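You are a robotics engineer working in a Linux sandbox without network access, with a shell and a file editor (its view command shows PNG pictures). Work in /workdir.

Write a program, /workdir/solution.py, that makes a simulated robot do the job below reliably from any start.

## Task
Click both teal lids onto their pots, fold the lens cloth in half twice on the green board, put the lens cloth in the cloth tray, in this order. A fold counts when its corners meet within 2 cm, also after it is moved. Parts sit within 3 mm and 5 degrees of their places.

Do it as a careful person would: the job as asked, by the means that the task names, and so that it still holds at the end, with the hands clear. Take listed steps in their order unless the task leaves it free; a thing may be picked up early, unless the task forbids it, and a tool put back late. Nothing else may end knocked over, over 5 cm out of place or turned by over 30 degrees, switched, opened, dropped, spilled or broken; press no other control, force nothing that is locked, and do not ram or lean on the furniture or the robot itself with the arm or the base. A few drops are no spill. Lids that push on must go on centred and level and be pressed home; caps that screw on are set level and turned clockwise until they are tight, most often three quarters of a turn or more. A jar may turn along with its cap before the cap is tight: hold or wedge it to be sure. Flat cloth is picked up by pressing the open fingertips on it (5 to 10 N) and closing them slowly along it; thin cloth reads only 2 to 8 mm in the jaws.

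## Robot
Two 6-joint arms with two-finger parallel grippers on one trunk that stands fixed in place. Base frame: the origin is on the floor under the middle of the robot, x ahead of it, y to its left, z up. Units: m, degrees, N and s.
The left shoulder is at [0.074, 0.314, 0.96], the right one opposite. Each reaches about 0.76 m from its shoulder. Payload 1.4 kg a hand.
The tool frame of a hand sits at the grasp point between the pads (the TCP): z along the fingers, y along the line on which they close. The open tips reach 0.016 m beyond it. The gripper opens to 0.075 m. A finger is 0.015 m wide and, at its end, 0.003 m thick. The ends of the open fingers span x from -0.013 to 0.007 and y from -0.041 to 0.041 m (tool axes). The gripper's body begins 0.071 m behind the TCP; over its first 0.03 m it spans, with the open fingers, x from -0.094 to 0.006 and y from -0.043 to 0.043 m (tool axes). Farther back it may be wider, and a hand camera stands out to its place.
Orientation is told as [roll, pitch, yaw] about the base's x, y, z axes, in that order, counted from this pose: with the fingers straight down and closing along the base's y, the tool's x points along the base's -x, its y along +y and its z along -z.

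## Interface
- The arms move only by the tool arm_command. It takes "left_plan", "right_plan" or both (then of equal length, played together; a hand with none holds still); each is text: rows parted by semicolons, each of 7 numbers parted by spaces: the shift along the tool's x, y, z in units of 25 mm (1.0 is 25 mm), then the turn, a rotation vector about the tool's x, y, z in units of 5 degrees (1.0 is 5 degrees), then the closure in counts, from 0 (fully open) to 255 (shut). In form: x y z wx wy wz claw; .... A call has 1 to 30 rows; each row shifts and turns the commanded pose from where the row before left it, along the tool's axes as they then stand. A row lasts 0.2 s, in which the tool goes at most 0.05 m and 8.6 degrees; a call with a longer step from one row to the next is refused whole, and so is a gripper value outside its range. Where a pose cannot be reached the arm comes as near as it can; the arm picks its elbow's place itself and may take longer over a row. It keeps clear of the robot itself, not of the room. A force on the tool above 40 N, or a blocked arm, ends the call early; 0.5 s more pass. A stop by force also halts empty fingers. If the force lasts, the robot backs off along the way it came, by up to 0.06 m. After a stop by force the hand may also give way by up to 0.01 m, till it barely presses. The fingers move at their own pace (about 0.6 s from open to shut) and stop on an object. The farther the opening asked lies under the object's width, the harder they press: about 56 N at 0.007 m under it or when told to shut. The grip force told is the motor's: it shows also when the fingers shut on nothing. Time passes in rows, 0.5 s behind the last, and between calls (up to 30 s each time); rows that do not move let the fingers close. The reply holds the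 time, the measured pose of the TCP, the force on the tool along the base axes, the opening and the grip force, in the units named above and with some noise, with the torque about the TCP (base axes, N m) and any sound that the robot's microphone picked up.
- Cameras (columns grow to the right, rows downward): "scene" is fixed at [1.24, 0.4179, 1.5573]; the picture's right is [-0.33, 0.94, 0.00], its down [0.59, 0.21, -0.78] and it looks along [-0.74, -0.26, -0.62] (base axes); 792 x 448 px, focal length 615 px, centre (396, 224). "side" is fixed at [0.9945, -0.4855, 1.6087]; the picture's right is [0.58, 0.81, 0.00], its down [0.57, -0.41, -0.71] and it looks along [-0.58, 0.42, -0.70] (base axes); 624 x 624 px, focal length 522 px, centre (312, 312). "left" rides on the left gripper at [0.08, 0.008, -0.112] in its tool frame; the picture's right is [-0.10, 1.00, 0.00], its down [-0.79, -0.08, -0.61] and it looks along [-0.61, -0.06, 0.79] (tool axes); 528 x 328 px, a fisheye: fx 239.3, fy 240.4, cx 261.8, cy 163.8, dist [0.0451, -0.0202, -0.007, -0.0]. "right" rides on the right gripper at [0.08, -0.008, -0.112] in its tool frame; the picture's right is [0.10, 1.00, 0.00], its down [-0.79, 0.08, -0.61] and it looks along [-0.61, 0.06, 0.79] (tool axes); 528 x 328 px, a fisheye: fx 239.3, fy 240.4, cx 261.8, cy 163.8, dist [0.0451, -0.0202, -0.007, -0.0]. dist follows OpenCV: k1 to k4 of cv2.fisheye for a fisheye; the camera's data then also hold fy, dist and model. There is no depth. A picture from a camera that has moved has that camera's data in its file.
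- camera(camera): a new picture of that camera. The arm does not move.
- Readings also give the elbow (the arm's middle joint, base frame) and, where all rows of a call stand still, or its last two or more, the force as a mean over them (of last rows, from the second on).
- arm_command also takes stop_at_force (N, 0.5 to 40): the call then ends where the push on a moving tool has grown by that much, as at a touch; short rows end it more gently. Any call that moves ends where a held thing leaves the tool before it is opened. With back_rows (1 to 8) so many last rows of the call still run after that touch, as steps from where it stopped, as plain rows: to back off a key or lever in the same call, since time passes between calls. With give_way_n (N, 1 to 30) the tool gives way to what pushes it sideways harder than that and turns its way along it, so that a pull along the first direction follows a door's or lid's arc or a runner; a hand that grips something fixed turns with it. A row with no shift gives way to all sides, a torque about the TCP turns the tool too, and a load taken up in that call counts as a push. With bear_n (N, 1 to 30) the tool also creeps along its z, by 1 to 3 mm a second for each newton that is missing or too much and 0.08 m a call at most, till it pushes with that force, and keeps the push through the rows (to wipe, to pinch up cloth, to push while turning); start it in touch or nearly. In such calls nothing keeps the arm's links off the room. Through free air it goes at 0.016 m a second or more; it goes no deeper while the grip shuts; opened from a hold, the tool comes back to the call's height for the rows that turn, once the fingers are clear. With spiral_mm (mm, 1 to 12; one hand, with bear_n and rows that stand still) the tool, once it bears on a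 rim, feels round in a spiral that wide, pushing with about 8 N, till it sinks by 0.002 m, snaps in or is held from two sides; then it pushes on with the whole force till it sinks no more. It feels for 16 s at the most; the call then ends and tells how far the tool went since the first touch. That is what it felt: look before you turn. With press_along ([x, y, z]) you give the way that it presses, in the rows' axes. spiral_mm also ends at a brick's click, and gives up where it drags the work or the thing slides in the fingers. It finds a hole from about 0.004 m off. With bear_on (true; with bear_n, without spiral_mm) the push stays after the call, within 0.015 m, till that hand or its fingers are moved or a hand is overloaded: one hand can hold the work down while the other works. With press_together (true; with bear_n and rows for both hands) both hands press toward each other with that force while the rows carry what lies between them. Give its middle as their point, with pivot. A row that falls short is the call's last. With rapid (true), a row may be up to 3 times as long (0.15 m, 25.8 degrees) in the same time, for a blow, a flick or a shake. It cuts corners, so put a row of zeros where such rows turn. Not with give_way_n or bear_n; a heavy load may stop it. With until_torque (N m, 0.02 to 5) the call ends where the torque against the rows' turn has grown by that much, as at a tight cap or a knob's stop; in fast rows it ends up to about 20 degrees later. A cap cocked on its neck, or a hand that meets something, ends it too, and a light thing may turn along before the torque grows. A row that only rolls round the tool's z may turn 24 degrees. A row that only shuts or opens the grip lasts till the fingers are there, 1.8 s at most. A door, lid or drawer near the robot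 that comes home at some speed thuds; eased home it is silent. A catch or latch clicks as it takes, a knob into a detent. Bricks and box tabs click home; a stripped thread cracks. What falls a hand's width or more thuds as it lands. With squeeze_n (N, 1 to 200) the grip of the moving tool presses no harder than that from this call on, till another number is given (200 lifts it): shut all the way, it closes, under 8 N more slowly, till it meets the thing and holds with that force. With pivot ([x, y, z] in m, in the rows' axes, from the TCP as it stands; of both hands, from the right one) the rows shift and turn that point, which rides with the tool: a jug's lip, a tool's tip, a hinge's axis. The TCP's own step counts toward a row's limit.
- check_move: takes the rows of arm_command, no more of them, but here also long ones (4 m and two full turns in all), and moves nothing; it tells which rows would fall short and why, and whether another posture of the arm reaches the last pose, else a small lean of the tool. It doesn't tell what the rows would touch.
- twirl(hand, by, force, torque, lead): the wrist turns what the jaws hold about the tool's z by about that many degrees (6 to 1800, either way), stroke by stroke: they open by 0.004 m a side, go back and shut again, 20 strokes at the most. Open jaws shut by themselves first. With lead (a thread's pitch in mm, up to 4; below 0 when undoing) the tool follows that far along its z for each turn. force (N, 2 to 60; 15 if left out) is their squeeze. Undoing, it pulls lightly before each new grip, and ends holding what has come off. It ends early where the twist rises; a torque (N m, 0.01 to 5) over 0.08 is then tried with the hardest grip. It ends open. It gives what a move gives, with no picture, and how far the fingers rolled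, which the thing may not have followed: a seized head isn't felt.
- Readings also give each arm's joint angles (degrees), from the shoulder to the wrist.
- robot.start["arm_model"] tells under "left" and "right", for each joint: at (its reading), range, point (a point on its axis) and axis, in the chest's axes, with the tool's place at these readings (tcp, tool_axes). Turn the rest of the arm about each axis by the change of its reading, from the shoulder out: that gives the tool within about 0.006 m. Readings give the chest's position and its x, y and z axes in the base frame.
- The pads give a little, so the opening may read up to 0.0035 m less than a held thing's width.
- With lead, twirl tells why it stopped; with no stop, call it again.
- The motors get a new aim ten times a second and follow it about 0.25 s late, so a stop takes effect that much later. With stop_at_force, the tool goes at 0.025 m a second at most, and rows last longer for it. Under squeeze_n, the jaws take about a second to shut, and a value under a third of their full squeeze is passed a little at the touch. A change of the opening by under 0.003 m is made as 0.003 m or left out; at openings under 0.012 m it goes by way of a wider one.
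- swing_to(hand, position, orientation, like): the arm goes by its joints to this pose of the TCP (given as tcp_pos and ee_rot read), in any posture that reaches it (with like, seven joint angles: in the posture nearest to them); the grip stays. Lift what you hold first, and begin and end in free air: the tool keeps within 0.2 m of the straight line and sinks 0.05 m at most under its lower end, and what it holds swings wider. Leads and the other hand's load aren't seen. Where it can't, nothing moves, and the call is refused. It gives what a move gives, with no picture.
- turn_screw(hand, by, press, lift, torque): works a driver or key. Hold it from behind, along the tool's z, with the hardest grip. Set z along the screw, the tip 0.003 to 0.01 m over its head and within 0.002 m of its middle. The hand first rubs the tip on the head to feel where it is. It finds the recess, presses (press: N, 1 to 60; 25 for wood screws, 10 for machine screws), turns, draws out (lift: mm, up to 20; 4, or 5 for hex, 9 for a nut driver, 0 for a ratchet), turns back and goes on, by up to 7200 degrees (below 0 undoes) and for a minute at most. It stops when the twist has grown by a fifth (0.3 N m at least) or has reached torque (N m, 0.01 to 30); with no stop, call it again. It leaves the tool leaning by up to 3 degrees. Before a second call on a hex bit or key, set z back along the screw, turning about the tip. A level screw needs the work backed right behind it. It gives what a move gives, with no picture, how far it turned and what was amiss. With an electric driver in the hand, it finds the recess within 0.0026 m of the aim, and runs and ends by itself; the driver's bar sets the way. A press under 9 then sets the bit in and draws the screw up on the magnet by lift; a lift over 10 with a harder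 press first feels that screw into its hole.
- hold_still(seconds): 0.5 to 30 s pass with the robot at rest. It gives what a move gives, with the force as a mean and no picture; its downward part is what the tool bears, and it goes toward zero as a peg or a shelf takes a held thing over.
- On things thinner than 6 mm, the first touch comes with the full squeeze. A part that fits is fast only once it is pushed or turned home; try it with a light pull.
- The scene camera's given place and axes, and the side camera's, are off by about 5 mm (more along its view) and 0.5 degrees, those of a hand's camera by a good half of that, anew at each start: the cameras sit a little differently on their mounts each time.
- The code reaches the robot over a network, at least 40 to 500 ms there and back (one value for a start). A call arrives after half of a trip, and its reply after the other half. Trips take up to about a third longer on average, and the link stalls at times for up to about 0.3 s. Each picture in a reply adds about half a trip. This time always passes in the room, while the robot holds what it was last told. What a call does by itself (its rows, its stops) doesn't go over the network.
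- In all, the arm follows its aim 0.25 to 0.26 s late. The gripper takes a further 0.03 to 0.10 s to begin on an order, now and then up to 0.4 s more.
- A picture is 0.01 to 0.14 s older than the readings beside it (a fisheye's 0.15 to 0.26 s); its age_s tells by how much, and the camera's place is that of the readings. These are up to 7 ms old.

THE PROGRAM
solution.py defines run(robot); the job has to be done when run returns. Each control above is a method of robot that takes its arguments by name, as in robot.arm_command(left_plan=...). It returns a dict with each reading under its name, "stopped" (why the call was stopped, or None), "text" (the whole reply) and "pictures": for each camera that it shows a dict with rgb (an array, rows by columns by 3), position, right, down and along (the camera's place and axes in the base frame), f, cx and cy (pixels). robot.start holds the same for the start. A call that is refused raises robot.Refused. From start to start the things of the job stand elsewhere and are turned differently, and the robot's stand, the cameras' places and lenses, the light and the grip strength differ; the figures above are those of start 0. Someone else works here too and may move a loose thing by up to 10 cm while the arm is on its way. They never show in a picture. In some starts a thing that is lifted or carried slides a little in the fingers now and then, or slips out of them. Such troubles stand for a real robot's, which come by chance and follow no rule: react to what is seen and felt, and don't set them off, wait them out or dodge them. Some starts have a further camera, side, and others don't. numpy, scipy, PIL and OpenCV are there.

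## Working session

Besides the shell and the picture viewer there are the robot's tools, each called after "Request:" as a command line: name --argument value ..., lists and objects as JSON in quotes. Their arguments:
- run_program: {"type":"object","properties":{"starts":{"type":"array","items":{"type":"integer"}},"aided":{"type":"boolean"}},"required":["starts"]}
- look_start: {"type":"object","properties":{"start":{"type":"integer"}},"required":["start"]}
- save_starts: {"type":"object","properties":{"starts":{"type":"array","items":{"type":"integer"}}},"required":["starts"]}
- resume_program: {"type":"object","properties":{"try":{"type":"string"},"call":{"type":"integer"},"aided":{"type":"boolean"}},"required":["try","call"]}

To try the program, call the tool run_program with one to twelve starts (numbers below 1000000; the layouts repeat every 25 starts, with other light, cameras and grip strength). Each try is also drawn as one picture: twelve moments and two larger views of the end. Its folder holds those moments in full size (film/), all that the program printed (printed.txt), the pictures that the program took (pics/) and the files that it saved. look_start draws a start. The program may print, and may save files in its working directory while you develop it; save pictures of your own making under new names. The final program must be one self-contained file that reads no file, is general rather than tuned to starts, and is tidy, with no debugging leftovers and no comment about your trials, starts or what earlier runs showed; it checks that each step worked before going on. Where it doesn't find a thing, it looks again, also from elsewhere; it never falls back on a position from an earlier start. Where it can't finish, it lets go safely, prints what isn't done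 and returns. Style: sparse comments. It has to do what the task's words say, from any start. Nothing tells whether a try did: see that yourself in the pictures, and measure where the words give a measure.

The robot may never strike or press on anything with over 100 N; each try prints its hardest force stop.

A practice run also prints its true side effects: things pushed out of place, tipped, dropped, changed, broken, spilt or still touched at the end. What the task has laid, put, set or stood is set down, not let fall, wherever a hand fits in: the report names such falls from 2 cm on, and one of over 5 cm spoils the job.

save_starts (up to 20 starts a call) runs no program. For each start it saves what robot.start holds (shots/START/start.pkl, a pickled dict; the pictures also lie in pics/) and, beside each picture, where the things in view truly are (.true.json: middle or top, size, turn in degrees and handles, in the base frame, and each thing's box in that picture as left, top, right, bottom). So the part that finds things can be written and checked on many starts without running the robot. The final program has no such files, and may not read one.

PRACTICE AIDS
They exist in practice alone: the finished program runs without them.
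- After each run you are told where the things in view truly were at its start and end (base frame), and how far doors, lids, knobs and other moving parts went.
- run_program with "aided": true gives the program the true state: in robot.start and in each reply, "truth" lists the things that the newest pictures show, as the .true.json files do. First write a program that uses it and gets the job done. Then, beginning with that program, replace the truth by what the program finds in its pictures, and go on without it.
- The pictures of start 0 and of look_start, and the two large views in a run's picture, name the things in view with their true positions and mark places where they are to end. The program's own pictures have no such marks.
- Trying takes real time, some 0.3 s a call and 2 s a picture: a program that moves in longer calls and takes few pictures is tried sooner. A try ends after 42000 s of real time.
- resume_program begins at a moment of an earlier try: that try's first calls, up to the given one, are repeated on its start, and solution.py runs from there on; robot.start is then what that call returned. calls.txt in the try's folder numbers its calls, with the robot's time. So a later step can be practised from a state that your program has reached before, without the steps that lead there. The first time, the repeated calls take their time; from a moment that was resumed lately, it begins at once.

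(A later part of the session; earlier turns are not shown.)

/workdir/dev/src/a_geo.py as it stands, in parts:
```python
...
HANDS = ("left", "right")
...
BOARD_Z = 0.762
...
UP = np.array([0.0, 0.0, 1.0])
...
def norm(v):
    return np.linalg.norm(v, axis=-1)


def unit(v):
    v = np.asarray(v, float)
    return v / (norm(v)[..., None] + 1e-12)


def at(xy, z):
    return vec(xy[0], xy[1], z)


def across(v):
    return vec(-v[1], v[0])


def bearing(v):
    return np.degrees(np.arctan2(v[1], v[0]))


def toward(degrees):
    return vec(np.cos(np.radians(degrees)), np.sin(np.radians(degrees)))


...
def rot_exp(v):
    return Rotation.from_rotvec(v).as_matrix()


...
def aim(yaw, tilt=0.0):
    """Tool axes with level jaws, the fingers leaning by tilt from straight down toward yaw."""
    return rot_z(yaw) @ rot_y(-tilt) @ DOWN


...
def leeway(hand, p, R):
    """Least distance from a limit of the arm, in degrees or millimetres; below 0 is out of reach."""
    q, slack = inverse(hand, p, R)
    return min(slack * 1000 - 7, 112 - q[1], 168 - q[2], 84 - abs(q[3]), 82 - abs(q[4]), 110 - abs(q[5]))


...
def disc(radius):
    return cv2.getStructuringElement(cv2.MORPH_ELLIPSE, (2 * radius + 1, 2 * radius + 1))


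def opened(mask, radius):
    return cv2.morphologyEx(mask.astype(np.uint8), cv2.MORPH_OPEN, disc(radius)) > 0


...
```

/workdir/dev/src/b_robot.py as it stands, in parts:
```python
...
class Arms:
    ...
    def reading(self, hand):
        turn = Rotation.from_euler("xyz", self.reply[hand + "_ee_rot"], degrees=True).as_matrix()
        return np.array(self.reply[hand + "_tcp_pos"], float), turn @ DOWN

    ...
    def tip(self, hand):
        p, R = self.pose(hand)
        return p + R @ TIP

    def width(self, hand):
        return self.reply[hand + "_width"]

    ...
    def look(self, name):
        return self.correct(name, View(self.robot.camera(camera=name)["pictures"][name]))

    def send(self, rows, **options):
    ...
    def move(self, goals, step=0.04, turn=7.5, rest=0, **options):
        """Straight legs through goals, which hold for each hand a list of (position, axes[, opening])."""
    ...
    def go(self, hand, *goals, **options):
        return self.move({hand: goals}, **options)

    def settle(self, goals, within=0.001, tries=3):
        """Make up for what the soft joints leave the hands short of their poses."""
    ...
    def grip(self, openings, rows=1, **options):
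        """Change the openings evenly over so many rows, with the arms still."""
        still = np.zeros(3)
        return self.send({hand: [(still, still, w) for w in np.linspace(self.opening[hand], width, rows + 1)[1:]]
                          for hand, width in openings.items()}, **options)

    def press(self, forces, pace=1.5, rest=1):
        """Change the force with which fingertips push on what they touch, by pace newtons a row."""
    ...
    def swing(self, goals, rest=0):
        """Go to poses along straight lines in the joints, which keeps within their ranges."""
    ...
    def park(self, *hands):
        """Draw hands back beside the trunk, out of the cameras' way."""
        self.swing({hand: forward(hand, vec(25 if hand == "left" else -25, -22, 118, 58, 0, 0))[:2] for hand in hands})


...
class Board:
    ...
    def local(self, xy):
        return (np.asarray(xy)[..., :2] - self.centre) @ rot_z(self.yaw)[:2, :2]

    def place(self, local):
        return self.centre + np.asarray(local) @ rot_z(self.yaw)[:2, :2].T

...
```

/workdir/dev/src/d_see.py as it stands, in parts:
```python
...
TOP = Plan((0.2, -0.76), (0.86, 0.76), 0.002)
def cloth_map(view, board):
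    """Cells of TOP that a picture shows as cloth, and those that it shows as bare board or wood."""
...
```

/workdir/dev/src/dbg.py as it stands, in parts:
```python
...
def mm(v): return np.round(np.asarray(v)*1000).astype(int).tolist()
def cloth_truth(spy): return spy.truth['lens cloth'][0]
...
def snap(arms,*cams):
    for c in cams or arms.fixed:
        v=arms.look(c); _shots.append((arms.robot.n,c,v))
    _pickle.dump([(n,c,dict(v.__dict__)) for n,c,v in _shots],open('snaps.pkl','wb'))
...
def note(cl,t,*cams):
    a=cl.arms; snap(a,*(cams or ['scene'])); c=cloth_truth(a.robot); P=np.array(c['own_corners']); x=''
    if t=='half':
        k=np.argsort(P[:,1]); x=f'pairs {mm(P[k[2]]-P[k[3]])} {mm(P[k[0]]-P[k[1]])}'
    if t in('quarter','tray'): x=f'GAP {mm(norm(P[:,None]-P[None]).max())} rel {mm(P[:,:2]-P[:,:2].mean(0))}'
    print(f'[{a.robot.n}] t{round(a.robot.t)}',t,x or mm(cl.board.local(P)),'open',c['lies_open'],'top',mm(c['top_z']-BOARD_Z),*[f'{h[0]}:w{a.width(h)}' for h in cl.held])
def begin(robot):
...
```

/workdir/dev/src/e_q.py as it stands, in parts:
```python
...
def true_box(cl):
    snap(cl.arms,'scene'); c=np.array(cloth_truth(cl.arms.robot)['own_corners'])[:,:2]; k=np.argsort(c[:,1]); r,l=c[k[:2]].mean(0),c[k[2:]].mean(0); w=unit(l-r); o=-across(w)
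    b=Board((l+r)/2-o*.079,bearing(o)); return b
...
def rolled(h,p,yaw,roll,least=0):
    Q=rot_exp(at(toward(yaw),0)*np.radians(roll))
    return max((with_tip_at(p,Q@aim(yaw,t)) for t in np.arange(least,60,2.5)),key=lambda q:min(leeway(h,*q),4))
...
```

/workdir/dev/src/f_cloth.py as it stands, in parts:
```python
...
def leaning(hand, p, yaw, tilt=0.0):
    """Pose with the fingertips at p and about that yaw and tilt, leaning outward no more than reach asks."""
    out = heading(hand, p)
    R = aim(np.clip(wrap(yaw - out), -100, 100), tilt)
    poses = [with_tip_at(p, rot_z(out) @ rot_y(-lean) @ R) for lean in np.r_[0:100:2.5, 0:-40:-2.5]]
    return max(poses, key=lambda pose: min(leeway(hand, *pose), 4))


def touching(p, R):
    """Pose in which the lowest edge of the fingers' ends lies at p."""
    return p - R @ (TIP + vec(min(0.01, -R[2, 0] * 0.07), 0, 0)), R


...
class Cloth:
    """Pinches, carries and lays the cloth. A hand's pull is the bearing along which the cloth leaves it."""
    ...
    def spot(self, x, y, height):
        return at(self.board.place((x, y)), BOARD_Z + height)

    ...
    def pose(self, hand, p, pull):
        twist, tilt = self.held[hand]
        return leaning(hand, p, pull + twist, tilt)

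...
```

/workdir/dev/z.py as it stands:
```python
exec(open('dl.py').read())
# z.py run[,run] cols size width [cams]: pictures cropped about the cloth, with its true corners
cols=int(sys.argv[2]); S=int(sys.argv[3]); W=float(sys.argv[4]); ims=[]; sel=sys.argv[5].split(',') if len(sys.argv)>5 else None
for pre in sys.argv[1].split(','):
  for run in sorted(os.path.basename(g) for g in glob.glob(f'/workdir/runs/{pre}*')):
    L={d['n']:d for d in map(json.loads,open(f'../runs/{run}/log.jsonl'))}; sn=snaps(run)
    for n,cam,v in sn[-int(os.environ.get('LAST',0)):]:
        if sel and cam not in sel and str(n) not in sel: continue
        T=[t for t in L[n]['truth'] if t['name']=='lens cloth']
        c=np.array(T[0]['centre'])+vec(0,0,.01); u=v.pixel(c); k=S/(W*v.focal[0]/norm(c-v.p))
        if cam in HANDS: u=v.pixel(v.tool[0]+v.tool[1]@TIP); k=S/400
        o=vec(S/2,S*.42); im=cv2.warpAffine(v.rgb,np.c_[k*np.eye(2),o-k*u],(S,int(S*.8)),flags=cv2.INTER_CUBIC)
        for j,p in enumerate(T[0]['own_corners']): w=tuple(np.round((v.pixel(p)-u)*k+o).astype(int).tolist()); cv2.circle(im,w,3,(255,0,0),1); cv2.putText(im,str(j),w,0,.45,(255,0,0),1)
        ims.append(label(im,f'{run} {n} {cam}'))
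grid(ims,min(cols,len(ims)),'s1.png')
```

View /workdir/dev/s1.png

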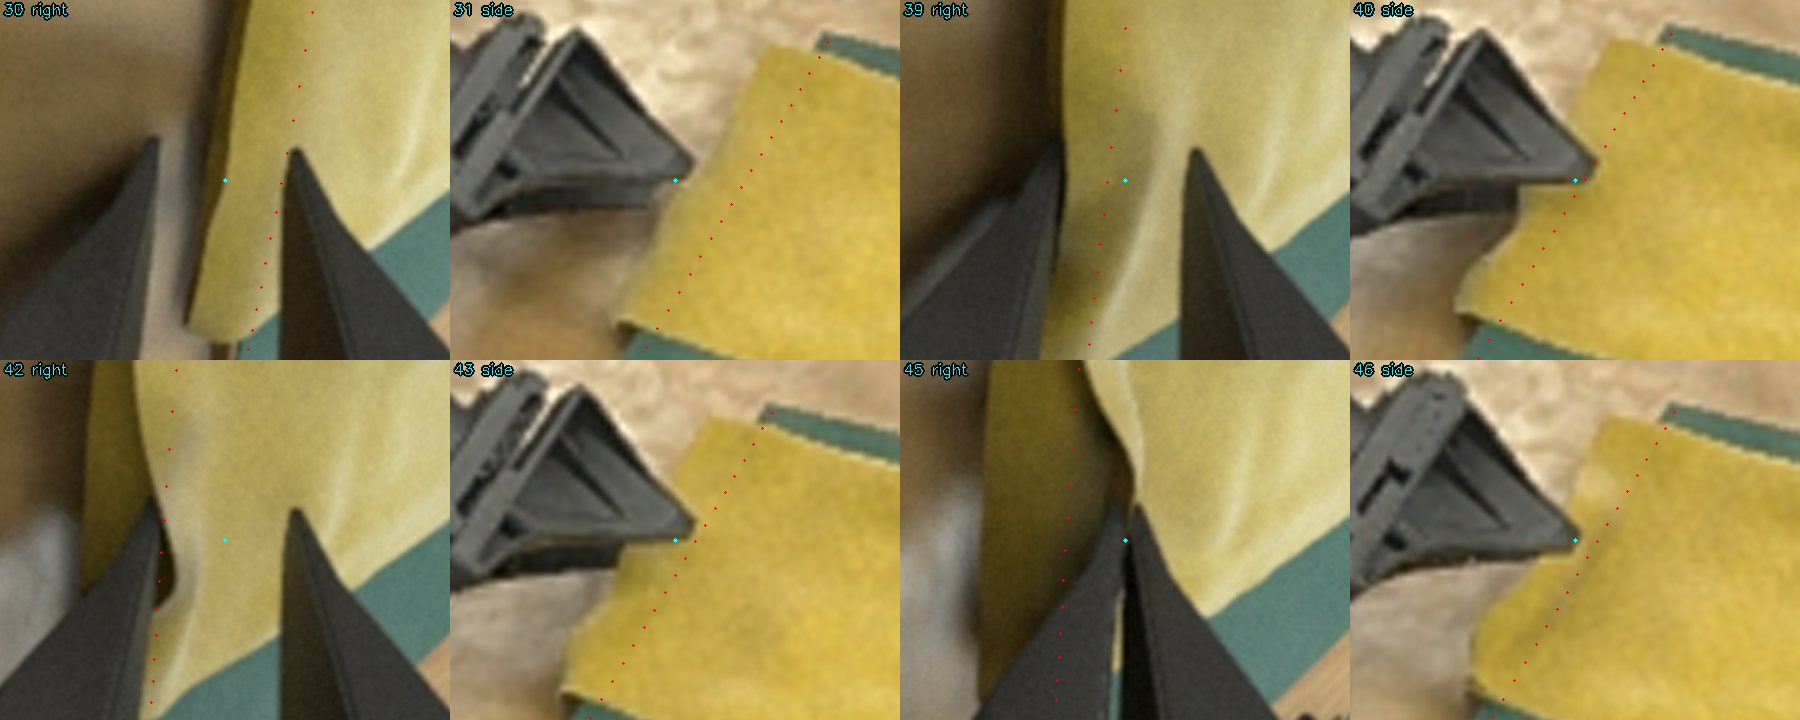

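```bash
cd /workdir/dev; cat >> src/e_q.py <<'E'
def scoop2(cl,h,edge,out,yaw,tilt,inner=.036,width=.05,force=12,pre=.005,gain=.8,roll=0,pics=True,last=.014,steps=4):
    arms=cl.arms; O=at(toward(out),0); R=rot_exp(np.cross(UP,O)*np.radians(-roll))@aim(yaw,tilt); C=aim(yaw,tilt)[:,1]; C=C*np.sign(C@O)
    I=at(edge,BOARD_Z)-O*inner; ab=lambda r,w=width:touching(I+C*w/2+r*UP,R)
    arms.swing({h:(*ab(.09),width)}); arms.go(h,ab(.02),rest=1); arms.settle({h:ab(.016)},.0015,2); arms.go(h,ab(.003),step=.008); arms.press({h:-force*UP},pace=2)
    inn=lambda:arms.tip(h)@C-arms.width(h)/2; i0=inn(); Q=arms.asked[h][1]; z=np.zeros(3); log=[mm(arms.pose(h)[0]-ab(0)[0])]; now=width
    arms.send({h:[(Q.T@(-C*pre),z,width)]})
    for w in list(np.linspace(width,last,steps+1)[1:])+[0]:
        slid=inn()-i0; s=(now-w)/2+gain*np.clip(slid,-.005,.005); log.append(mm(slid))
        if pics: snap(arms,h)
        st=arms.send({h:[(Q.T@(-C*s),z,now),(z,z,w)]},squeeze_n=200); now=w
        if st: log.append('stop'); arms.press({h:-force*UP},pace=2)
    if st: arms.grip({h:0})
    print(f'[{arms.robot.n}] scoop',log,mm(inn()-i0),'w',arms.width(h))
    if pics: snap(arms,h)
    arms.press({h:0},pace=4,rest=0); arms.asked[h]=arms.reading(h); return at(arms.tip(h),BOARD_Z),R
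def flip2(cl,h='right',end=1,x=0,high=.125,tilt=20,land=.03,roll=0,stops=(2,4,6,8),**k):
    arms=cl.arms; b=true_box(cl); Y=at(toward(b.yaw+90),0)*end
    P,R=scoop2(cl,h,b.place((x,.158*end)),b.yaw+90*end,b.yaw,tilt,**k); G=at(b.place((x,(land-.158)*end)),BOARD_Z+.012)
    arc=[rolled(h,P+(G-P)*(1-np.cos(a))/2+UP*high*np.sin(a),b.yaw,end*roll*a/np.pi,tilt) for a in np.radians(np.arange(22.5,181,22.5))]
    for i,j in zip((0,)+stops,stops): arms.go(h,*arc[i:j],step=.025,rest=1); snap(arms,'scene')
    arms.settle({h:arc[-1]},.002,2); note(cl,'quarter',h); arms.grip({h:.016}); p,R=arc[-1]
    arms.go(h,(p-.035*Y+.004*UP,R),(p-.04*Y+.07*UP,R),step=.012); arms.park(h); note(cl,'quarter','scene','side')
E
cat > src/e_p.py <<'E'
def run(robot):
    arms,board=begin(robot); cl=Cloth(arms,board); flip2(cl,roll=30)
E
./b e_q.py e_p.py
```

```text
built
```

Request:
resume_program --try "041_start4" --call 80 --aided true

```text
start 4: the program ran to its end; ended at 192 s after 35 calls; force stops 0; side effects: none; picture: runs/047_start4/film.png
truly, at the start (base frame, m): lens pad holder middle [0.509, 0.213, 0.774], turned 112.0 degrees; teal lid middle [0.382, 0.276, 0.756], turned -100.0 degrees; teal lid middle [0.393, 0.153, 0.756], turned -74.0 degrees; lens cloth middle [0.418, -0.41, 0.772], its own corners [[0.516, -0.393, 0.751], [0.463, -0.47, 0.752], [0.437, -0.455, 0.792], [0.312, -0.302, 0.751]], 30% lying open; green board top [0.468, -0.102, 0.762], turned -84.0 degrees; cloth tray top [0.385, 0.45, 0.754], turned -92.0 degrees; cloth tray middle [0.385, 0.45, 0.76], turned -92.0 degrees; green board middle [0.468, -0.102, 0.756], turned -84.0 degrees; memory chip middle [0.604, 0.594, 0.757], turned -90.0 degrees; microchip middle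 [0.604, 0.646, 0.757], turned -90.0 degrees
truly, at the end (base frame, m): lens pad holder middle [0.509, 0.213, 0.774], turned 112.0 degrees; teal lid middle [0.382, 0.276, 0.756], turned -100.0 degrees; teal lid middle [0.393, 0.153, 0.756], turned -74.0 degrees; lens cloth middle [0.418, -0.209, 0.767], its own corners [[0.486, -0.287, 0.773], [0.415, -0.188, 0.767], [0.498, -0.265, 0.763], [0.498, -0.268, 0.763]], 27% lying open; green board top [0.468, -0.102, 0.762], turned -84.0 degrees; cloth tray top [0.385, 0.45, 0.754], turned -92.0 degrees; cloth tray middle [0.385, 0.45, 0.76], turned -92.0 degrees; antistatic bag middle [0.33, -0.66, 0.761], turned -100.0 degrees; relay middle [0.599, -0.396, 0.765], turned -82.0 degrees; antistatic bag middle [0.5, -0.635, 0.77], turned -78.0 degrees; terminal block middle [0.607, -0.438, 0.76], turned -82.0 degrees; capacitor middle [0.614, -0.479, 0.77], turned -82.0 degrees; open parts tray middle [0.625, -0.435, 0.767], turned -82.0 degrees; relay middle [0.635, -0.391, 0.765], turned -82.0 degrees; green board middle [0.468, -0.102, 0.756], turned -84.0 degrees; terminal block middle [0.639, -0.433, 0.76], turned -82.0 degrees
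[18] scoop [[-2, 1, 5], 0, 0, 0, 0, 0] 1 w 0.002
[30] t186 quarter GAP 119 rel [[3, 16], [-53, 53], [25, -36], [26, -33]] open 0.23 top 30
[35] t191 quarter GAP 122 rel [[12, -35], [-59, 64], [24, -13], [24, -16]] open 0.27 top 34
```

```bash
cd /workdir/dev; rm -f s1.png; sed -i 's/k=S\/400/k=S\/float(os.environ.get("PX",400))/' z.py; PX=260 python3 z.py 047 5 360 .42
```

```text
(no output)
```

View /workdir/dev/s1.png

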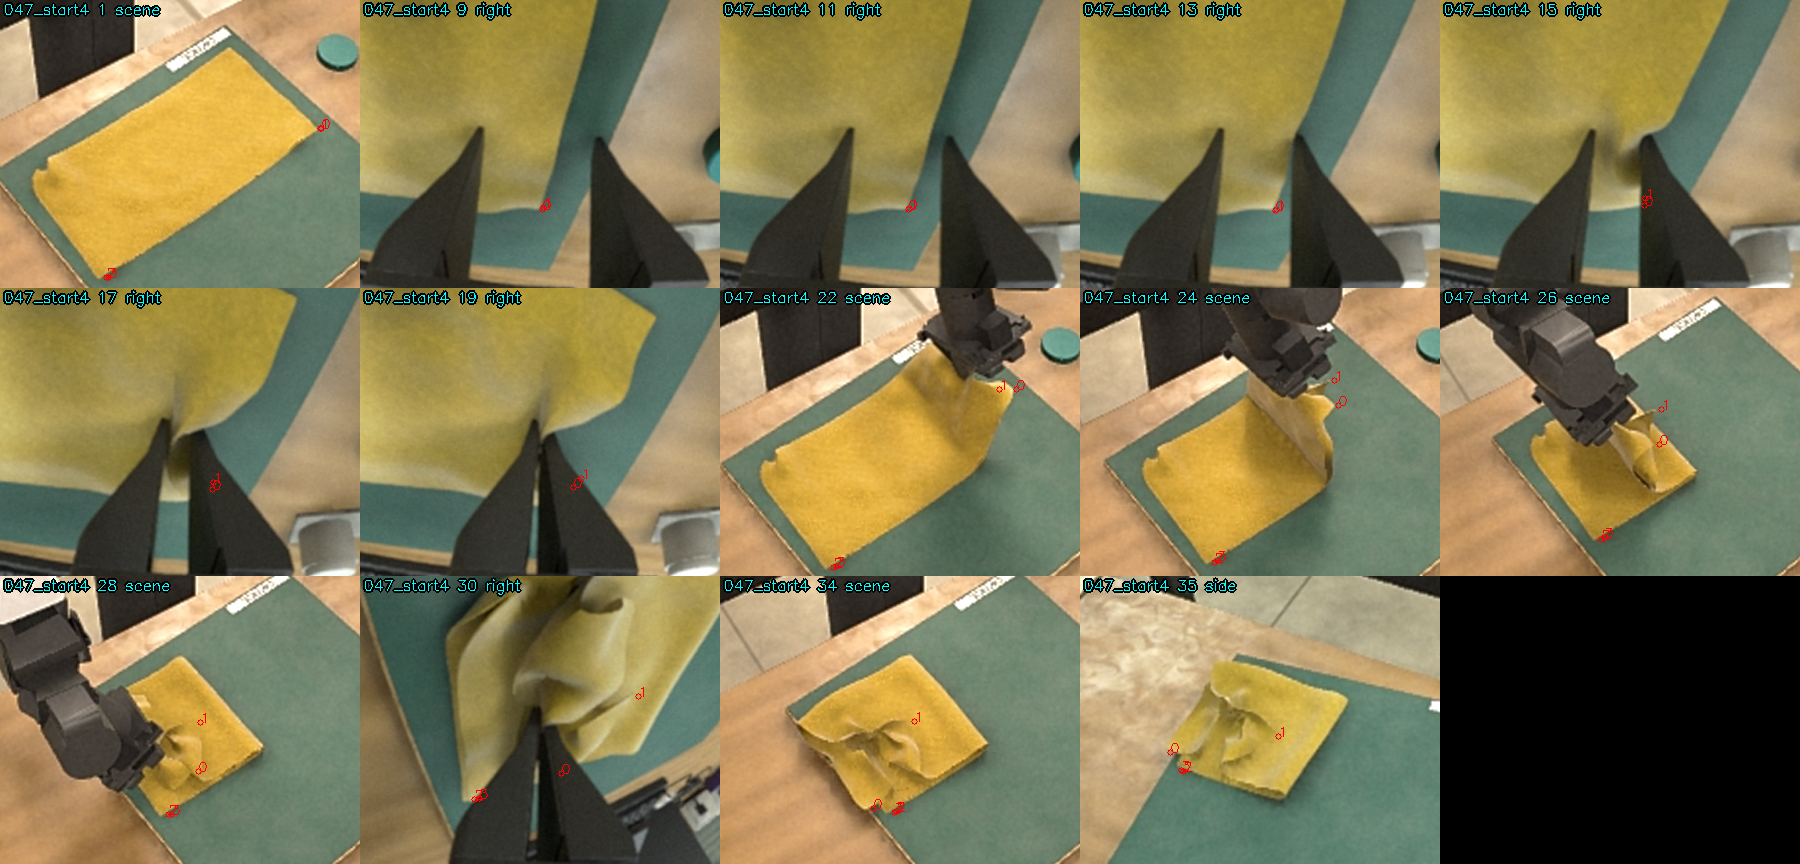

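```bash
cd /workdir/dev; cat > src/e_q.py <<'E'
def true_box(cl):
    snap(cl.arms,'scene'); c=np.array(cloth_truth(cl.arms.robot)['own_corners'])[:,:2]; k=np.argsort(c[:,1]); r,l=c[k[:2]].mean(0),c[k[2:]].mean(0); w=unit(l-r); o=-across(w)
    b=Board((l+r)/2-o*.079,bearing(o)); return b
def edge_near(cl,h,point,out,reach=.04):
    cloth,bare=cloth_map(cl.arms.look(h),cl.board); d=TOP.xy[opened(cloth,1)&(cv2.dilate(opened(bare,1).astype(np.uint8),disc(1))>0)]-point
    off=d@toward(out); off=off[(np.abs(d@across(toward(out)))<reach)&(np.abs(off)<.025)]
    return np.median(off)+.001 if len(off)>5 else 0.
def scoop(cl,T,force=10,pre=.005,gain=.8,pics=False,gap=.012,last=.014,steps=3):
    """T: hand -> (edge point, outward bearing, inner, yaw, tilt)"""
    arms=cl.arms; O={h:at(toward(t[1]),0) for h,t in T.items()}; Rs={h:aim(t[3],t[4]) for h,t in T.items()}
    C={h:Rs[h][:,1]*np.sign(Rs[h][:,1]@O[h]) for h in T}; W={h:(t[2]+gap)/(C[h]@O[h]) for h,t in T.items()}
    I={h:at(t[0],BOARD_Z)-O[h]*t[2] for h,t in T.items()}; ab=lambda r:{h:touching(I[h]+C[h]*W[h]/2+r*UP,Rs[h]) for h in T}
    print('leeway',{h:round(leeway(h,*p)) for h,p in ab(0).items()},end=' ')
    arms.swing({h:(*p,W[h]) for h,p in ab(.09).items()}); arms.move({h:[p] for h,p in ab(.02).items()},rest=2)
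    for h,t in T.items(): d=edge_near(cl,h,t[0],t[1]); I[h]=I[h]+O[h]*d; print('edge',mm(d),end=' ')
    arms.move({h:[p] for h,p in ab(.016).items()}); arms.settle(ab(.014),.0015,2); arms.move({h:[p] for h,p in ab(.003).items()},step=.008); arms.press({h:-force*UP for h in T},pace=2)
    inn=lambda h:arms.tip(h)@C[h]-arms.width(h)/2; i0={h:inn(h) for h in T}; z=np.zeros(3); log=[mm(arms.pose(h)[0]-ab(0)[h][0]) for h in T]
    arms.send({h:[(arms.asked[h][1].T@(-C[h]*pre),z,W[h])] for h in T})
    if pics: snap(arms,*T)
    for ws in zip(*[list(np.linspace(W[h],last,steps+1)[1:])+[0] for h in T]):
        rows={}
        for h,w in zip(T,ws): s=(arms.opening[h]-w)/2+gain*np.clip(inn(h)-i0[h],-.005,.005); rows[h]=[(arms.asked[h][1].T@(-C[h]*s),z,arms.opening[h]),(z,z,w)]
        st=arms.send(rows,squeeze_n=200)
        if st: log.append('stop'); arms.press({h:-force*UP for h in T},pace=2)
    if st: arms.grip({h:0 for h in T})
    print(f'[{arms.robot.n}] scoop',log,[(mm(inn(h)-i0[h]),arms.width(h)) for h in T])
    if pics: snap(arms,*T)
    arms.press({h:0 for h in T},pace=4,rest=0)
    for h in T: arms.asked[h]=arms.reading(h)
    return {h:at(arms.tip(h),BOARD_Z) for h in T}
def vee(cl,pts,span,yaws,tilt=38,**k):
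    """pts: (middle, bearing from right to left)"""
    G={h:[leaning(h,p+s*at(toward(w),0)*span/2,yaws[h],tilt) for p,w in pts] for h,s in(('left',1),('right',-1))}
    m=min(leeway(h,*p) for h in G for p in G[h])
    if m<0: print('short',round(m))
    return cl.arms.move(G,**{'step':.03,**k})
def mline(P): return (P['left']+P['right'])/2,bearing(P['left']-P['right'])%360,norm(P['left']-P['right'])
def orbit(cl,inner=.024,linner=.022,turn=-90,end=-.13,pull=.002,off=0):
    arms=cl.arms; b=true_box(cl); yaws={'left':b.yaw-80,'right':b.yaw+88}
    P=scoop(cl,{'left':(b.place((-.079,off)),b.yaw+180,linner,yaws['left'],38),'right':(b.place((.079,off)),b.yaw,inner,yaws['right'],38)})
    m,w,span=mline(P); span+=pull; V=lambda pts,**k:vee(cl,pts,span,yaws,**k); H=.18; far=end+1.3*H
    V([(m+.04*UP,w),(m+.11*UP,w),(m+.19*UP,w)],rest=1); snap(arms,'scene')
    top=cl.spot(far,0,H); V([(m+.19*UP+(top-m-.19*UP)*t,w+turn*t) for t in(.25,.5,.75,1)],rest=3); snap(arms,'scene','side')
    for ts in((.25,.5),(.75,1)): V([(cl.spot(far+(end-far)*t,0,H+(.012-H)*t),w+turn) for t in ts],rest=1); snap(arms,'scene')
    note(cl,'quarter','side'); arms.grip({h:.02 for h in P}); V([(cl.spot(end-.035,0,z),w+turn) for z in(.025,.09)],step=.02); arms.park(*HANDS); note(cl,'quarter','scene','side')
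def ends(cl,inner=.024,linner=.022,near=.016):
    b=true_box(cl); yaws={'left':b.yaw-80,'right':b.yaw+88}
    P=scoop(cl,{'left':(b.place((-.079,.158-near)),b.yaw+180,linner,yaws['left'],38),'right':(b.place((.079,.158-near)),b.yaw,inner,yaws['right'],38)})
    return b,yaws,mline(P)
def direct(cl,pull=.002,near=.016,high=.125,land=.016,**k):
    arms=cl.arms; b,yaws,(m,w,span)=ends(cl,near=near,**k); V=lambda pts,**k:vee(cl,pts,span+pull,yaws,**k); Y=at(toward(b.yaw+90),0); D=.316-near-land
    arc=[(m-Y*D*(1-np.cos(a))/2+UP*(high*np.sin(a)+.014*a/np.pi),w) for a in np.radians(np.arange(22.5,181,22.5))]
    for i in(0,2,4,6): V(arc[i:i+2],rest=1,step=.025); snap(arms,'scene')
    note(cl,'quarter','side'); arms.grip({h:.025 for h in HANDS}); V([(arc[-1][0]-.035*Y+z*UP,w) for z in(.008,.09)],step=.015); arms.park(*HANDS); note(cl,'quarter','scene','side')
def slay(cl,pull=.002,near=.02,**k):
    arms=cl.arms; b,yaws,(m,w,span)=ends(cl,near=near,**k); V=lambda pts,**k:vee(cl,pts,span+pull,yaws,**k); Y=at(toward(b.yaw+90),0); Q=lambda y,z:(m+y*Y+z*UP,w)
    V([Q(-.01,.05),Q(-.05,.17),Q(-.06,.33),Q(.02,.33),Q(.02,.305)],rest=3); snap(arms,'scene')
    V([Q(-.06,.265),Q(-.14,.205),Q(-.2,.15)],rest=2); snap(arms,'scene','side')
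    c=np.array(cloth_truth(arms.robot)['own_corners']); c=c[np.argsort(c[:,2])[:2]]; ye=((c-m)@Y).mean(); print('free end',mm(b.local(c)),mm(ye)); ye-=near
    V([Q(ye-.11,.135),Q(ye-.04,.09)],rest=1); snap(arms,'scene'); V([Q(ye-.008,.045),Q(ye,.014)],rest=1,step=.02); snap(arms,'scene')
    note(cl,'quarter','side'); arms.grip({h:.025 for h in HANDS}); V([Q(ye+.03,.025),Q(ye+.03,.09)],step=.015); arms.park(*HANDS); note(cl,'quarter','scene','side')
E
cat > x <<'E'
#!/bin/bash
cd /workdir/dev; printf 'def run(robot):\n    arms,board=begin(robot); cl=Cloth(arms,board); %s\n' "$1" > src/e_p.py; ./b e_q.py e_p.py
E
chmod +x x; ./x 'orbit(cl)'
```

```text
built
```

Request:
resume_program --try "041_start4" --call 80 --aided true

```text
start 4: the program ran to its end; ended at 194 s after 30 calls; force stops 0; side effects: none; picture: runs/048_start4/film.png
truly, at the start (base frame, m): lens pad holder middle [0.509, 0.213, 0.774], turned 112.0 degrees; teal lid middle [0.382, 0.276, 0.756], turned -100.0 degrees; teal lid middle [0.393, 0.153, 0.756], turned -74.0 degrees; lens cloth middle [0.418, -0.41, 0.772], its own corners [[0.516, -0.393, 0.751], [0.463, -0.47, 0.752], [0.437, -0.455, 0.792], [0.312, -0.302, 0.751]], 30% lying open; green board top [0.468, -0.102, 0.762], turned -84.0 degrees; cloth tray top [0.385, 0.45, 0.754], turned -92.0 degrees; cloth tray middle [0.385, 0.45, 0.76], turned -92.0 degrees; green board middle [0.468, -0.102, 0.756], turned -84.0 degrees; memory chip middle [0.604, 0.594, 0.757], turned -90.0 degrees; microchip middle [0.604, 0.646, 0.757], turned -90.0 degrees
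truly, at the end (base frame, m): lens pad holder middle [0.509, 0.213, 0.774], turned 112.0 degrees; teal lid middle [0.382, 0.276, 0.756], turned -100.0 degrees; teal lid middle [0.393, 0.153, 0.756], turned -74.0 degrees; lens cloth middle [0.443, -0.14, 0.773], its own corners [[0.468, -0.079, 0.78], [0.468, 0.049, 0.763], [0.498, -0.264, 0.763], [0.463, -0.198, 0.803]], 29% lying open; green board top [0.468, -0.102, 0.762], turned -84.0 degrees; cloth tray top [0.385, 0.45, 0.754], turned -92.0 degrees; cloth tray middle [0.385, 0.45, 0.76], turned -92.0 degrees; antistatic bag middle [0.33, -0.66, 0.761], turned -100.0 degrees; relay middle [0.599, -0.396, 0.765], turned -82.0 degrees; antistatic bag middle [0.5, -0.635, 0.77], turned -78.0 degrees; terminal block middle [0.607, -0.438, 0.76], turned -82.0 degrees; capacitor middle [0.614, -0.479, 0.77], turned -82.0 degrees; open parts tray middle [0.625, -0.435, 0.767], turned -82.0 degrees; relay middle [0.635, -0.391, 0.765], turned -82.0 degrees; green board middle [0.468, -0.102, 0.756], turned -84.0 degrees; terminal block middle [0.639, -0.433, 0.76], turned -82.0 degrees
leeway {'left': 67, 'right': 37} edge -1 edge -1 [14] scoop [[1, 0, 4], [-1, -1, 2]] [(1, 0.0), (3, 0.0017)]
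[25] t186 quarter GAP 314 rel [[-3, 41], [-8, 170], [22, -143], [-12, -68]] open 0.29 top 44
[30] t194 quarter GAP 314 rel [[-6, 44], [-6, 172], [24, -141], [-11, -75]] open 0.29 top 44
```

```bash
cd /workdir/dev; ./x 'direct(cl)'
```

```text
built
```

Request:
resume_program --try "041_start4" --call 80 --aided true

```text
start 4: the program ran to its end; ended at 199 s after 30 calls; force stops 0; side effects: none; picture: runs/049_start4/film.png
truly, at the start (base frame, m): lens pad holder middle [0.509, 0.213, 0.774], turned 112.0 degrees; teal lid middle [0.382, 0.276, 0.756], turned -100.0 degrees; teal lid middle [0.393, 0.153, 0.756], turned -74.0 degrees; lens cloth middle [0.418, -0.41, 0.772], its own corners [[0.516, -0.393, 0.751], [0.463, -0.47, 0.752], [0.437, -0.455, 0.792], [0.312, -0.302, 0.751]], 30% lying open; green board top [0.468, -0.102, 0.762], turned -84.0 degrees; cloth tray top [0.385, 0.45, 0.754], turned -92.0 degrees; cloth tray middle [0.385, 0.45, 0.76], turned -92.0 degrees; green board middle [0.468, -0.102, 0.756], turned -84.0 degrees; memory chip middle [0.604, 0.594, 0.757], turned -90.0 degrees; microchip middle [0.604, 0.646, 0.757], turned -90.0 degrees
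truly, at the end (base frame, m): lens pad holder middle [0.509, 0.213, 0.774], turned 112.0 degrees; teal lid middle [0.382, 0.276, 0.756], turned -100.0 degrees; teal lid middle [0.393, 0.153, 0.756], turned -74.0 degrees; lens cloth middle [0.422, -0.213, 0.767], its own corners [[0.5, -0.233, 0.769], [0.362, -0.153, 0.771], [0.498, -0.265, 0.763], [0.502, -0.26, 0.763]], 23% lying open; green board top [0.468, -0.102, 0.762], turned -84.0 degrees; cloth tray top [0.385, 0.45, 0.754], turned -92.0 degrees; cloth tray middle [0.385, 0.45, 0.76], turned -92.0 degrees; antistatic bag middle [0.33, -0.66, 0.761], turned -100.0 degrees; relay middle [0.599, -0.396, 0.765], turned -82.0 degrees; antistatic bag middle [0.5, -0.635, 0.77], turned -78.0 degrees; terminal block middle [0.607, -0.438, 0.76], turned -82.0 degrees; capacitor middle [0.614, -0.479, 0.77], turned -82.0 degrees; open parts tray middle [0.625, -0.435, 0.767], turned -82.0 degrees; relay middle [0.635, -0.391, 0.765], turned -82.0 degrees; green board middle [0.468, -0.102, 0.756], turned -84.0 degrees; terminal block middle [0.639, -0.433, 0.76], turned -82.0 degrees
leeway {'left': 36, 'right': 50} edge -1 edge -4 [15] scoop [[1, 1, 3], [0, 0, 5]] [(2, 0.0031), (-1, 0.0048)]
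[25] t190 quarter GAP 183 rel [[19, -4], [-98, 82], [38, -41], [41, -36]] open 0.22 top 27
[30] t199 quarter GAP 176 rel [[35, -5], [-103, 75], [33, -37], [37, -32]] open 0.23 top 28
```

```bash
cd /workdir/dev; ./x 'slay(cl)'
```

```text
built
```

Request:
resume_program --try "041_start4" --call 80 --aided true

```text
start 4: the program ran to its end; ended at 200 s after 30 calls; force stops 0; side effects: none; picture: runs/050_start4/film.png
truly, at the start (base frame, m): lens pad holder middle [0.509, 0.213, 0.774], turned 112.0 degrees; teal lid middle [0.382, 0.276, 0.756], turned -100.0 degrees; teal lid middle [0.393, 0.153, 0.756], turned -74.0 degrees; lens cloth middle [0.418, -0.41, 0.772], its own corners [[0.516, -0.393, 0.751], [0.463, -0.47, 0.752], [0.437, -0.455, 0.792], [0.312, -0.302, 0.751]], 30% lying open; green board top [0.468, -0.102, 0.762], turned -84.0 degrees; cloth tray top [0.385, 0.45, 0.754], turned -92.0 degrees; cloth tray middle [0.385, 0.45, 0.76], turned -92.0 degrees; green board middle [0.468, -0.102, 0.756], turned -84.0 degrees; memory chip middle [0.604, 0.594, 0.757], turned -90.0 degrees; microchip middle [0.604, 0.646, 0.757], turned -90.0 degrees
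truly, at the end (base frame, m): lens pad holder middle [0.509, 0.213, 0.774], turned 112.0 degrees; teal lid middle [0.382, 0.276, 0.756], turned -100.0 degrees; teal lid middle [0.393, 0.153, 0.756], turned -74.0 degrees; lens cloth middle [0.402, -0.087, 0.774], its own corners [[0.468, -0.03, 0.762], [0.311, -0.163, 0.793], [0.387, 0.053, 0.773], [0.51, -0.092, 0.772]], 29% lying open; green board top [0.468, -0.102, 0.762], turned -84.0 degrees; cloth tray top [0.385, 0.45, 0.754], turned -92.0 degrees; cloth tray middle [0.385, 0.45, 0.76], turned -92.0 degrees; antistatic bag middle [0.33, -0.66, 0.761], turned -100.0 degrees; relay middle [0.599, -0.396, 0.765], turned -82.0 degrees; antistatic bag middle [0.5, -0.635, 0.77], turned -78.0 degrees; terminal block middle [0.607, -0.438, 0.76], turned -82.0 degrees; capacitor middle [0.614, -0.479, 0.77], turned -82.0 degrees; open parts tray middle [0.625, -0.435, 0.767], turned -82.0 degrees; relay middle [0.635, -0.391, 0.765], turned -82.0 degrees; green board middle [0.468, -0.102, 0.756], turned -84.0 degrees; terminal block middle [0.639, -0.433, 0.76], turned -82.0 degrees
leeway {'left': 37, 'right': 50} edge -1 edge -4 [14] scoop [[1, 1, 3], [-1, -1, 5]] [(2, 0.0017), (2, 0.0014)]
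free end [[-8, 167], [103, 12]] -47
[25] t188 quarter GAP 226 rel [[49, 26], [-109, -102], [-31, 109], [90, -34]] open 0.28 top 48
[30] t200 quarter GAP 230 rel [[49, 28], [-108, -105], [-32, 111], [91, -34]] open 0.29 top 50
```

```bash
cd /workdir/dev; rm -f s1.png; LAST=7 python3 z.py 048,049,050 7 280 .40
```

```text
(no output)
```

View /workdir/dev/s1.png

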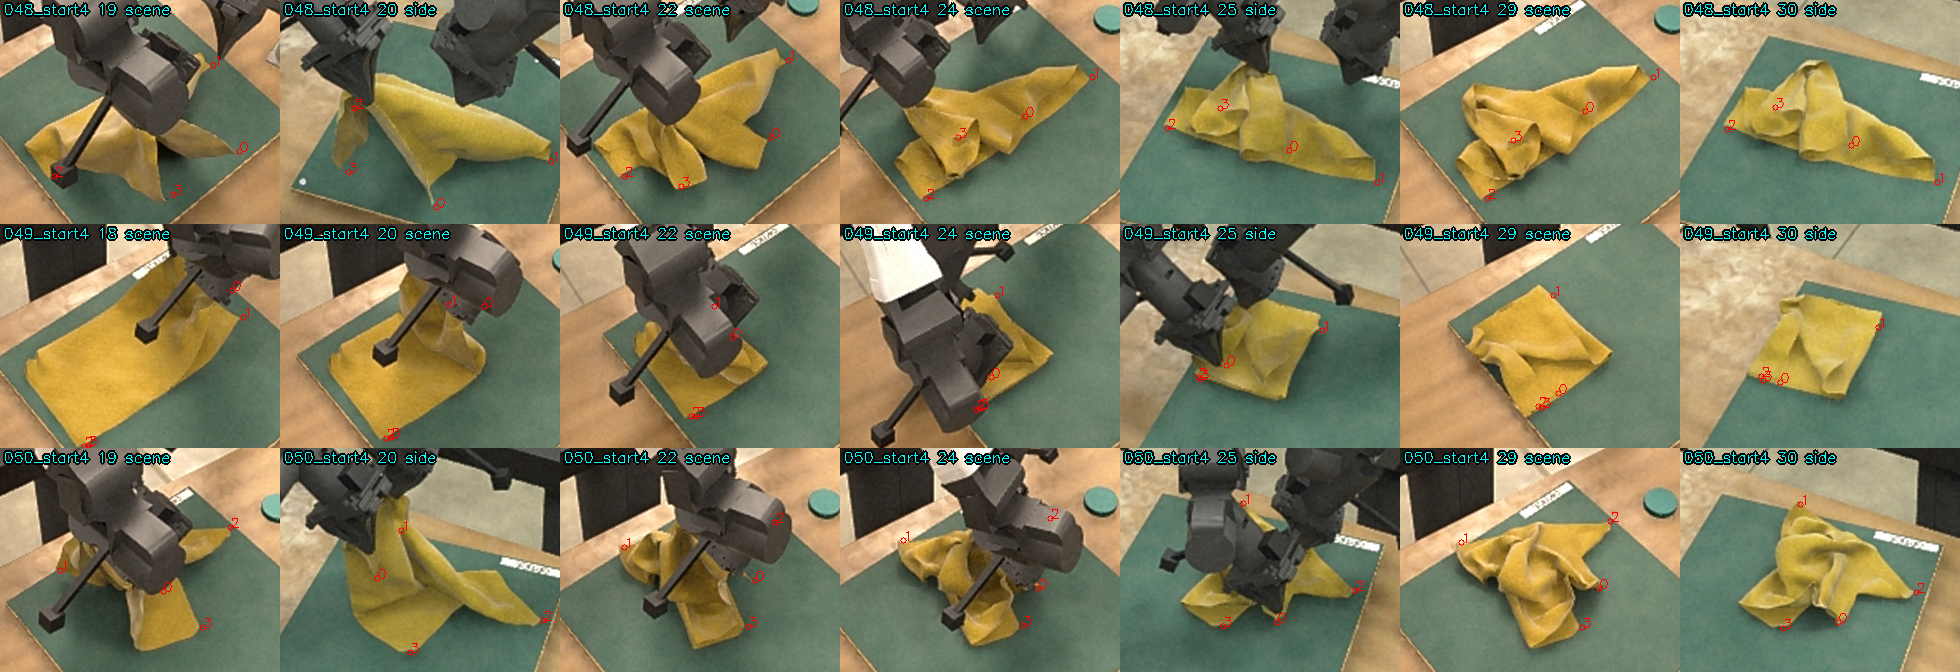

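```bash
cd /workdir/dev; sed -i 's/def scoop(cl,T,force=10,pre=.005,gain=.8,pics=False/def scoop(cl,T,force=12,pre=.005,gain=.8,pics=True/' src/e_q.py; ./x 'orbit(cl,.036,.03)'
```

```text
built
```

Request:
resume_program --try "041_start4" --call 80 --aided true

```text
start 4: the program ran to its end; ended at 199 s after 35 calls; force stops 0; side effects: none; picture: runs/051_start4/film.png
truly, at the start (base frame, m): lens pad holder middle [0.509, 0.213, 0.774], turned 112.0 degrees; teal lid middle [0.382, 0.276, 0.756], turned -100.0 degrees; teal lid middle [0.393, 0.153, 0.756], turned -74.0 degrees; lens cloth middle [0.418, -0.41, 0.772], its own corners [[0.516, -0.393, 0.751], [0.463, -0.47, 0.752], [0.437, -0.455, 0.792], [0.312, -0.302, 0.751]], 30% lying open; green board top [0.468, -0.102, 0.762], turned -84.0 degrees; cloth tray top [0.385, 0.45, 0.754], turned -92.0 degrees; cloth tray middle [0.385, 0.45, 0.76], turned -92.0 degrees; green board middle [0.468, -0.102, 0.756], turned -84.0 degrees; memory chip middle [0.604, 0.594, 0.757], turned -90.0 degrees; microchip middle [0.604, 0.646, 0.757], turned -90.0 degrees
truly, at the end (base frame, m): lens pad holder middle [0.509, 0.213, 0.774], turned 112.0 degrees; teal lid middle [0.382, 0.276, 0.756], turned -100.0 degrees; teal lid middle [0.393, 0.153, 0.756], turned -74.0 degrees; lens cloth middle [0.416, -0.161, 0.773], its own corners [[0.361, -0.027, 0.769], [0.455, -0.112, 0.764], [0.452, -0.128, 0.765], [0.464, -0.163, 0.779]], 31% lying open; green board top [0.468, -0.102, 0.762], turned -84.0 degrees; cloth tray top [0.385, 0.45, 0.754], turned -92.0 degrees; cloth tray middle [0.385, 0.45, 0.76], turned -92.0 degrees; antistatic bag middle [0.33, -0.66, 0.761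], turned -100.0 degrees; relay middle [0.599, -0.396, 0.765], turned -82.0 degrees; antistatic bag middle [0.5, -0.635, 0.77], turned -78.0 degrees; terminal block middle [0.607, -0.438, 0.76], turned -82.0 degrees; capacitor middle [0.614, -0.479, 0.77], turned -82.0 degrees; open parts tray middle [0.625, -0.435, 0.767], turned -82.0 degrees; green board middle [0.468, -0.102, 0.756], turned -84.0 degrees; relay middle [0.635, -0.391, 0.765], turned -82.0 degrees; terminal block middle [0.639, -0.433, 0.76], turned -82.0 degrees
leeway {'left': 67, 'right': 37} edge -1 edge 0 [17] scoop [[0, 1, 4], [1, -1, 2]] [(4, 0.0), (0, 0.0041)]
  STOP 21 stopped in row 3 (left hand): the held thing left the tool; the commanded pose is now the  [0.0, 0.0041]
[30] t192 quarter GAP 164 rel [[-60, 80], [19, -1], [12, -21], [30, -56]] open 0.28 top 45
[35] t199 quarter GAP 171 rel [[-72, 81], [22, -4], [19, -20], [31, -55]] open 0.31 top 45
```

```bash
cd /workdir/dev; ./x 'slay(cl,inner=.036,linner=.03,near=.024)'
```

```text
built
```

Request:
resume_program --try "041_start4" --call 80 --aided true

```text
start 4: the program ran to its end; ended at 202 s after 35 calls; force stops 0; side effects: none; picture: runs/052_start4/film.png
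truly, at the start (base frame, m): lens pad holder middle [0.509, 0.213, 0.774], turned 112.0 degrees; teal lid middle [0.382, 0.276, 0.756], turned -100.0 degrees; teal lid middle [0.393, 0.153, 0.756], turned -74.0 degrees; lens cloth middle [0.418, -0.41, 0.772], its own corners [[0.516, -0.393, 0.751], [0.463, -0.47, 0.752], [0.437, -0.455, 0.792], [0.312, -0.302, 0.751]], 30% lying open; green board top [0.468, -0.102, 0.762], turned -84.0 degrees; cloth tray top [0.385, 0.45, 0.754], turned -92.0 degrees; cloth tray middle [0.385, 0.45, 0.76], turned -92.0 degrees; green board middle [0.468, -0.102, 0.756], turned -84.0 degrees; memory chip middle [0.604, 0.594, 0.757], turned -90.0 degrees; microchip middle [0.604, 0.646, 0.757], turned -90.0 degrees
truly, at the end (base frame, m): lens pad holder middle [0.509, 0.213, 0.774], turned 112.0 degrees; teal lid middle [0.382, 0.276, 0.756], turned -100.0 degrees; teal lid middle [0.393, 0.153, 0.756], turned -74.0 degrees; lens cloth middle [0.423, -0.142, 0.768], its own corners [[0.453, -0.067, 0.771], [0.477, -0.073, 0.771], [0.508, -0.067, 0.772], [0.508, -0.079, 0.765]], 27% lying open; green board top [0.468, -0.102, 0.762], turned -84.0 degrees; cloth tray top [0.385, 0.45, 0.754], turned -92.0 degrees; cloth tray middle [0.385, 0.45, 0.76], turned -92.0 degrees; antistatic bag middle [0.33, -0.66, 0.761], turned -100.0 degrees; relay middle [0.599, -0.396, 0.765], turned -82.0 degrees; antistatic bag middle [0.5, -0.635, 0.77], turned -78.0 degrees; terminal block middle [0.607, -0.438, 0.76], turned -82.0 degrees; capacitor middle [0.614, -0.479, 0.77], turned -82.0 degrees; open parts tray middle [0.625, -0.435, 0.767], turned -82.0 degrees; relay middle [0.635, -0.391, 0.765], turned -82.0 degrees; green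 board middle [0.468, -0.102, 0.756], turned -84.0 degrees; terminal block middle [0.639, -0.433, 0.76], turned -82.0 degrees
leeway {'left': 38, 'right': 50} edge -1 edge -3 [17] scoop [[-1, 1, 2], [-1, -1, 5]] [(5, 0.0034), (1, 0.0082)]
free end [[102, 25], [104, 36]] -103
[30] t194 quarter GAP 54 rel [[-30, 2], [-15, -4], [23, 6], [23, -5]] open 0.26 top 30
[35] t201 quarter GAP 57 rel [[-33, 5], [-10, -1], [22, 5], [22, -7]] open 0.27 top 27
```

```bash
cd /workdir/dev; rm -f s1.png; PX=240 LAST=12 python3 z.py 051,052 6 310 .38
```

```text
(no output)
```

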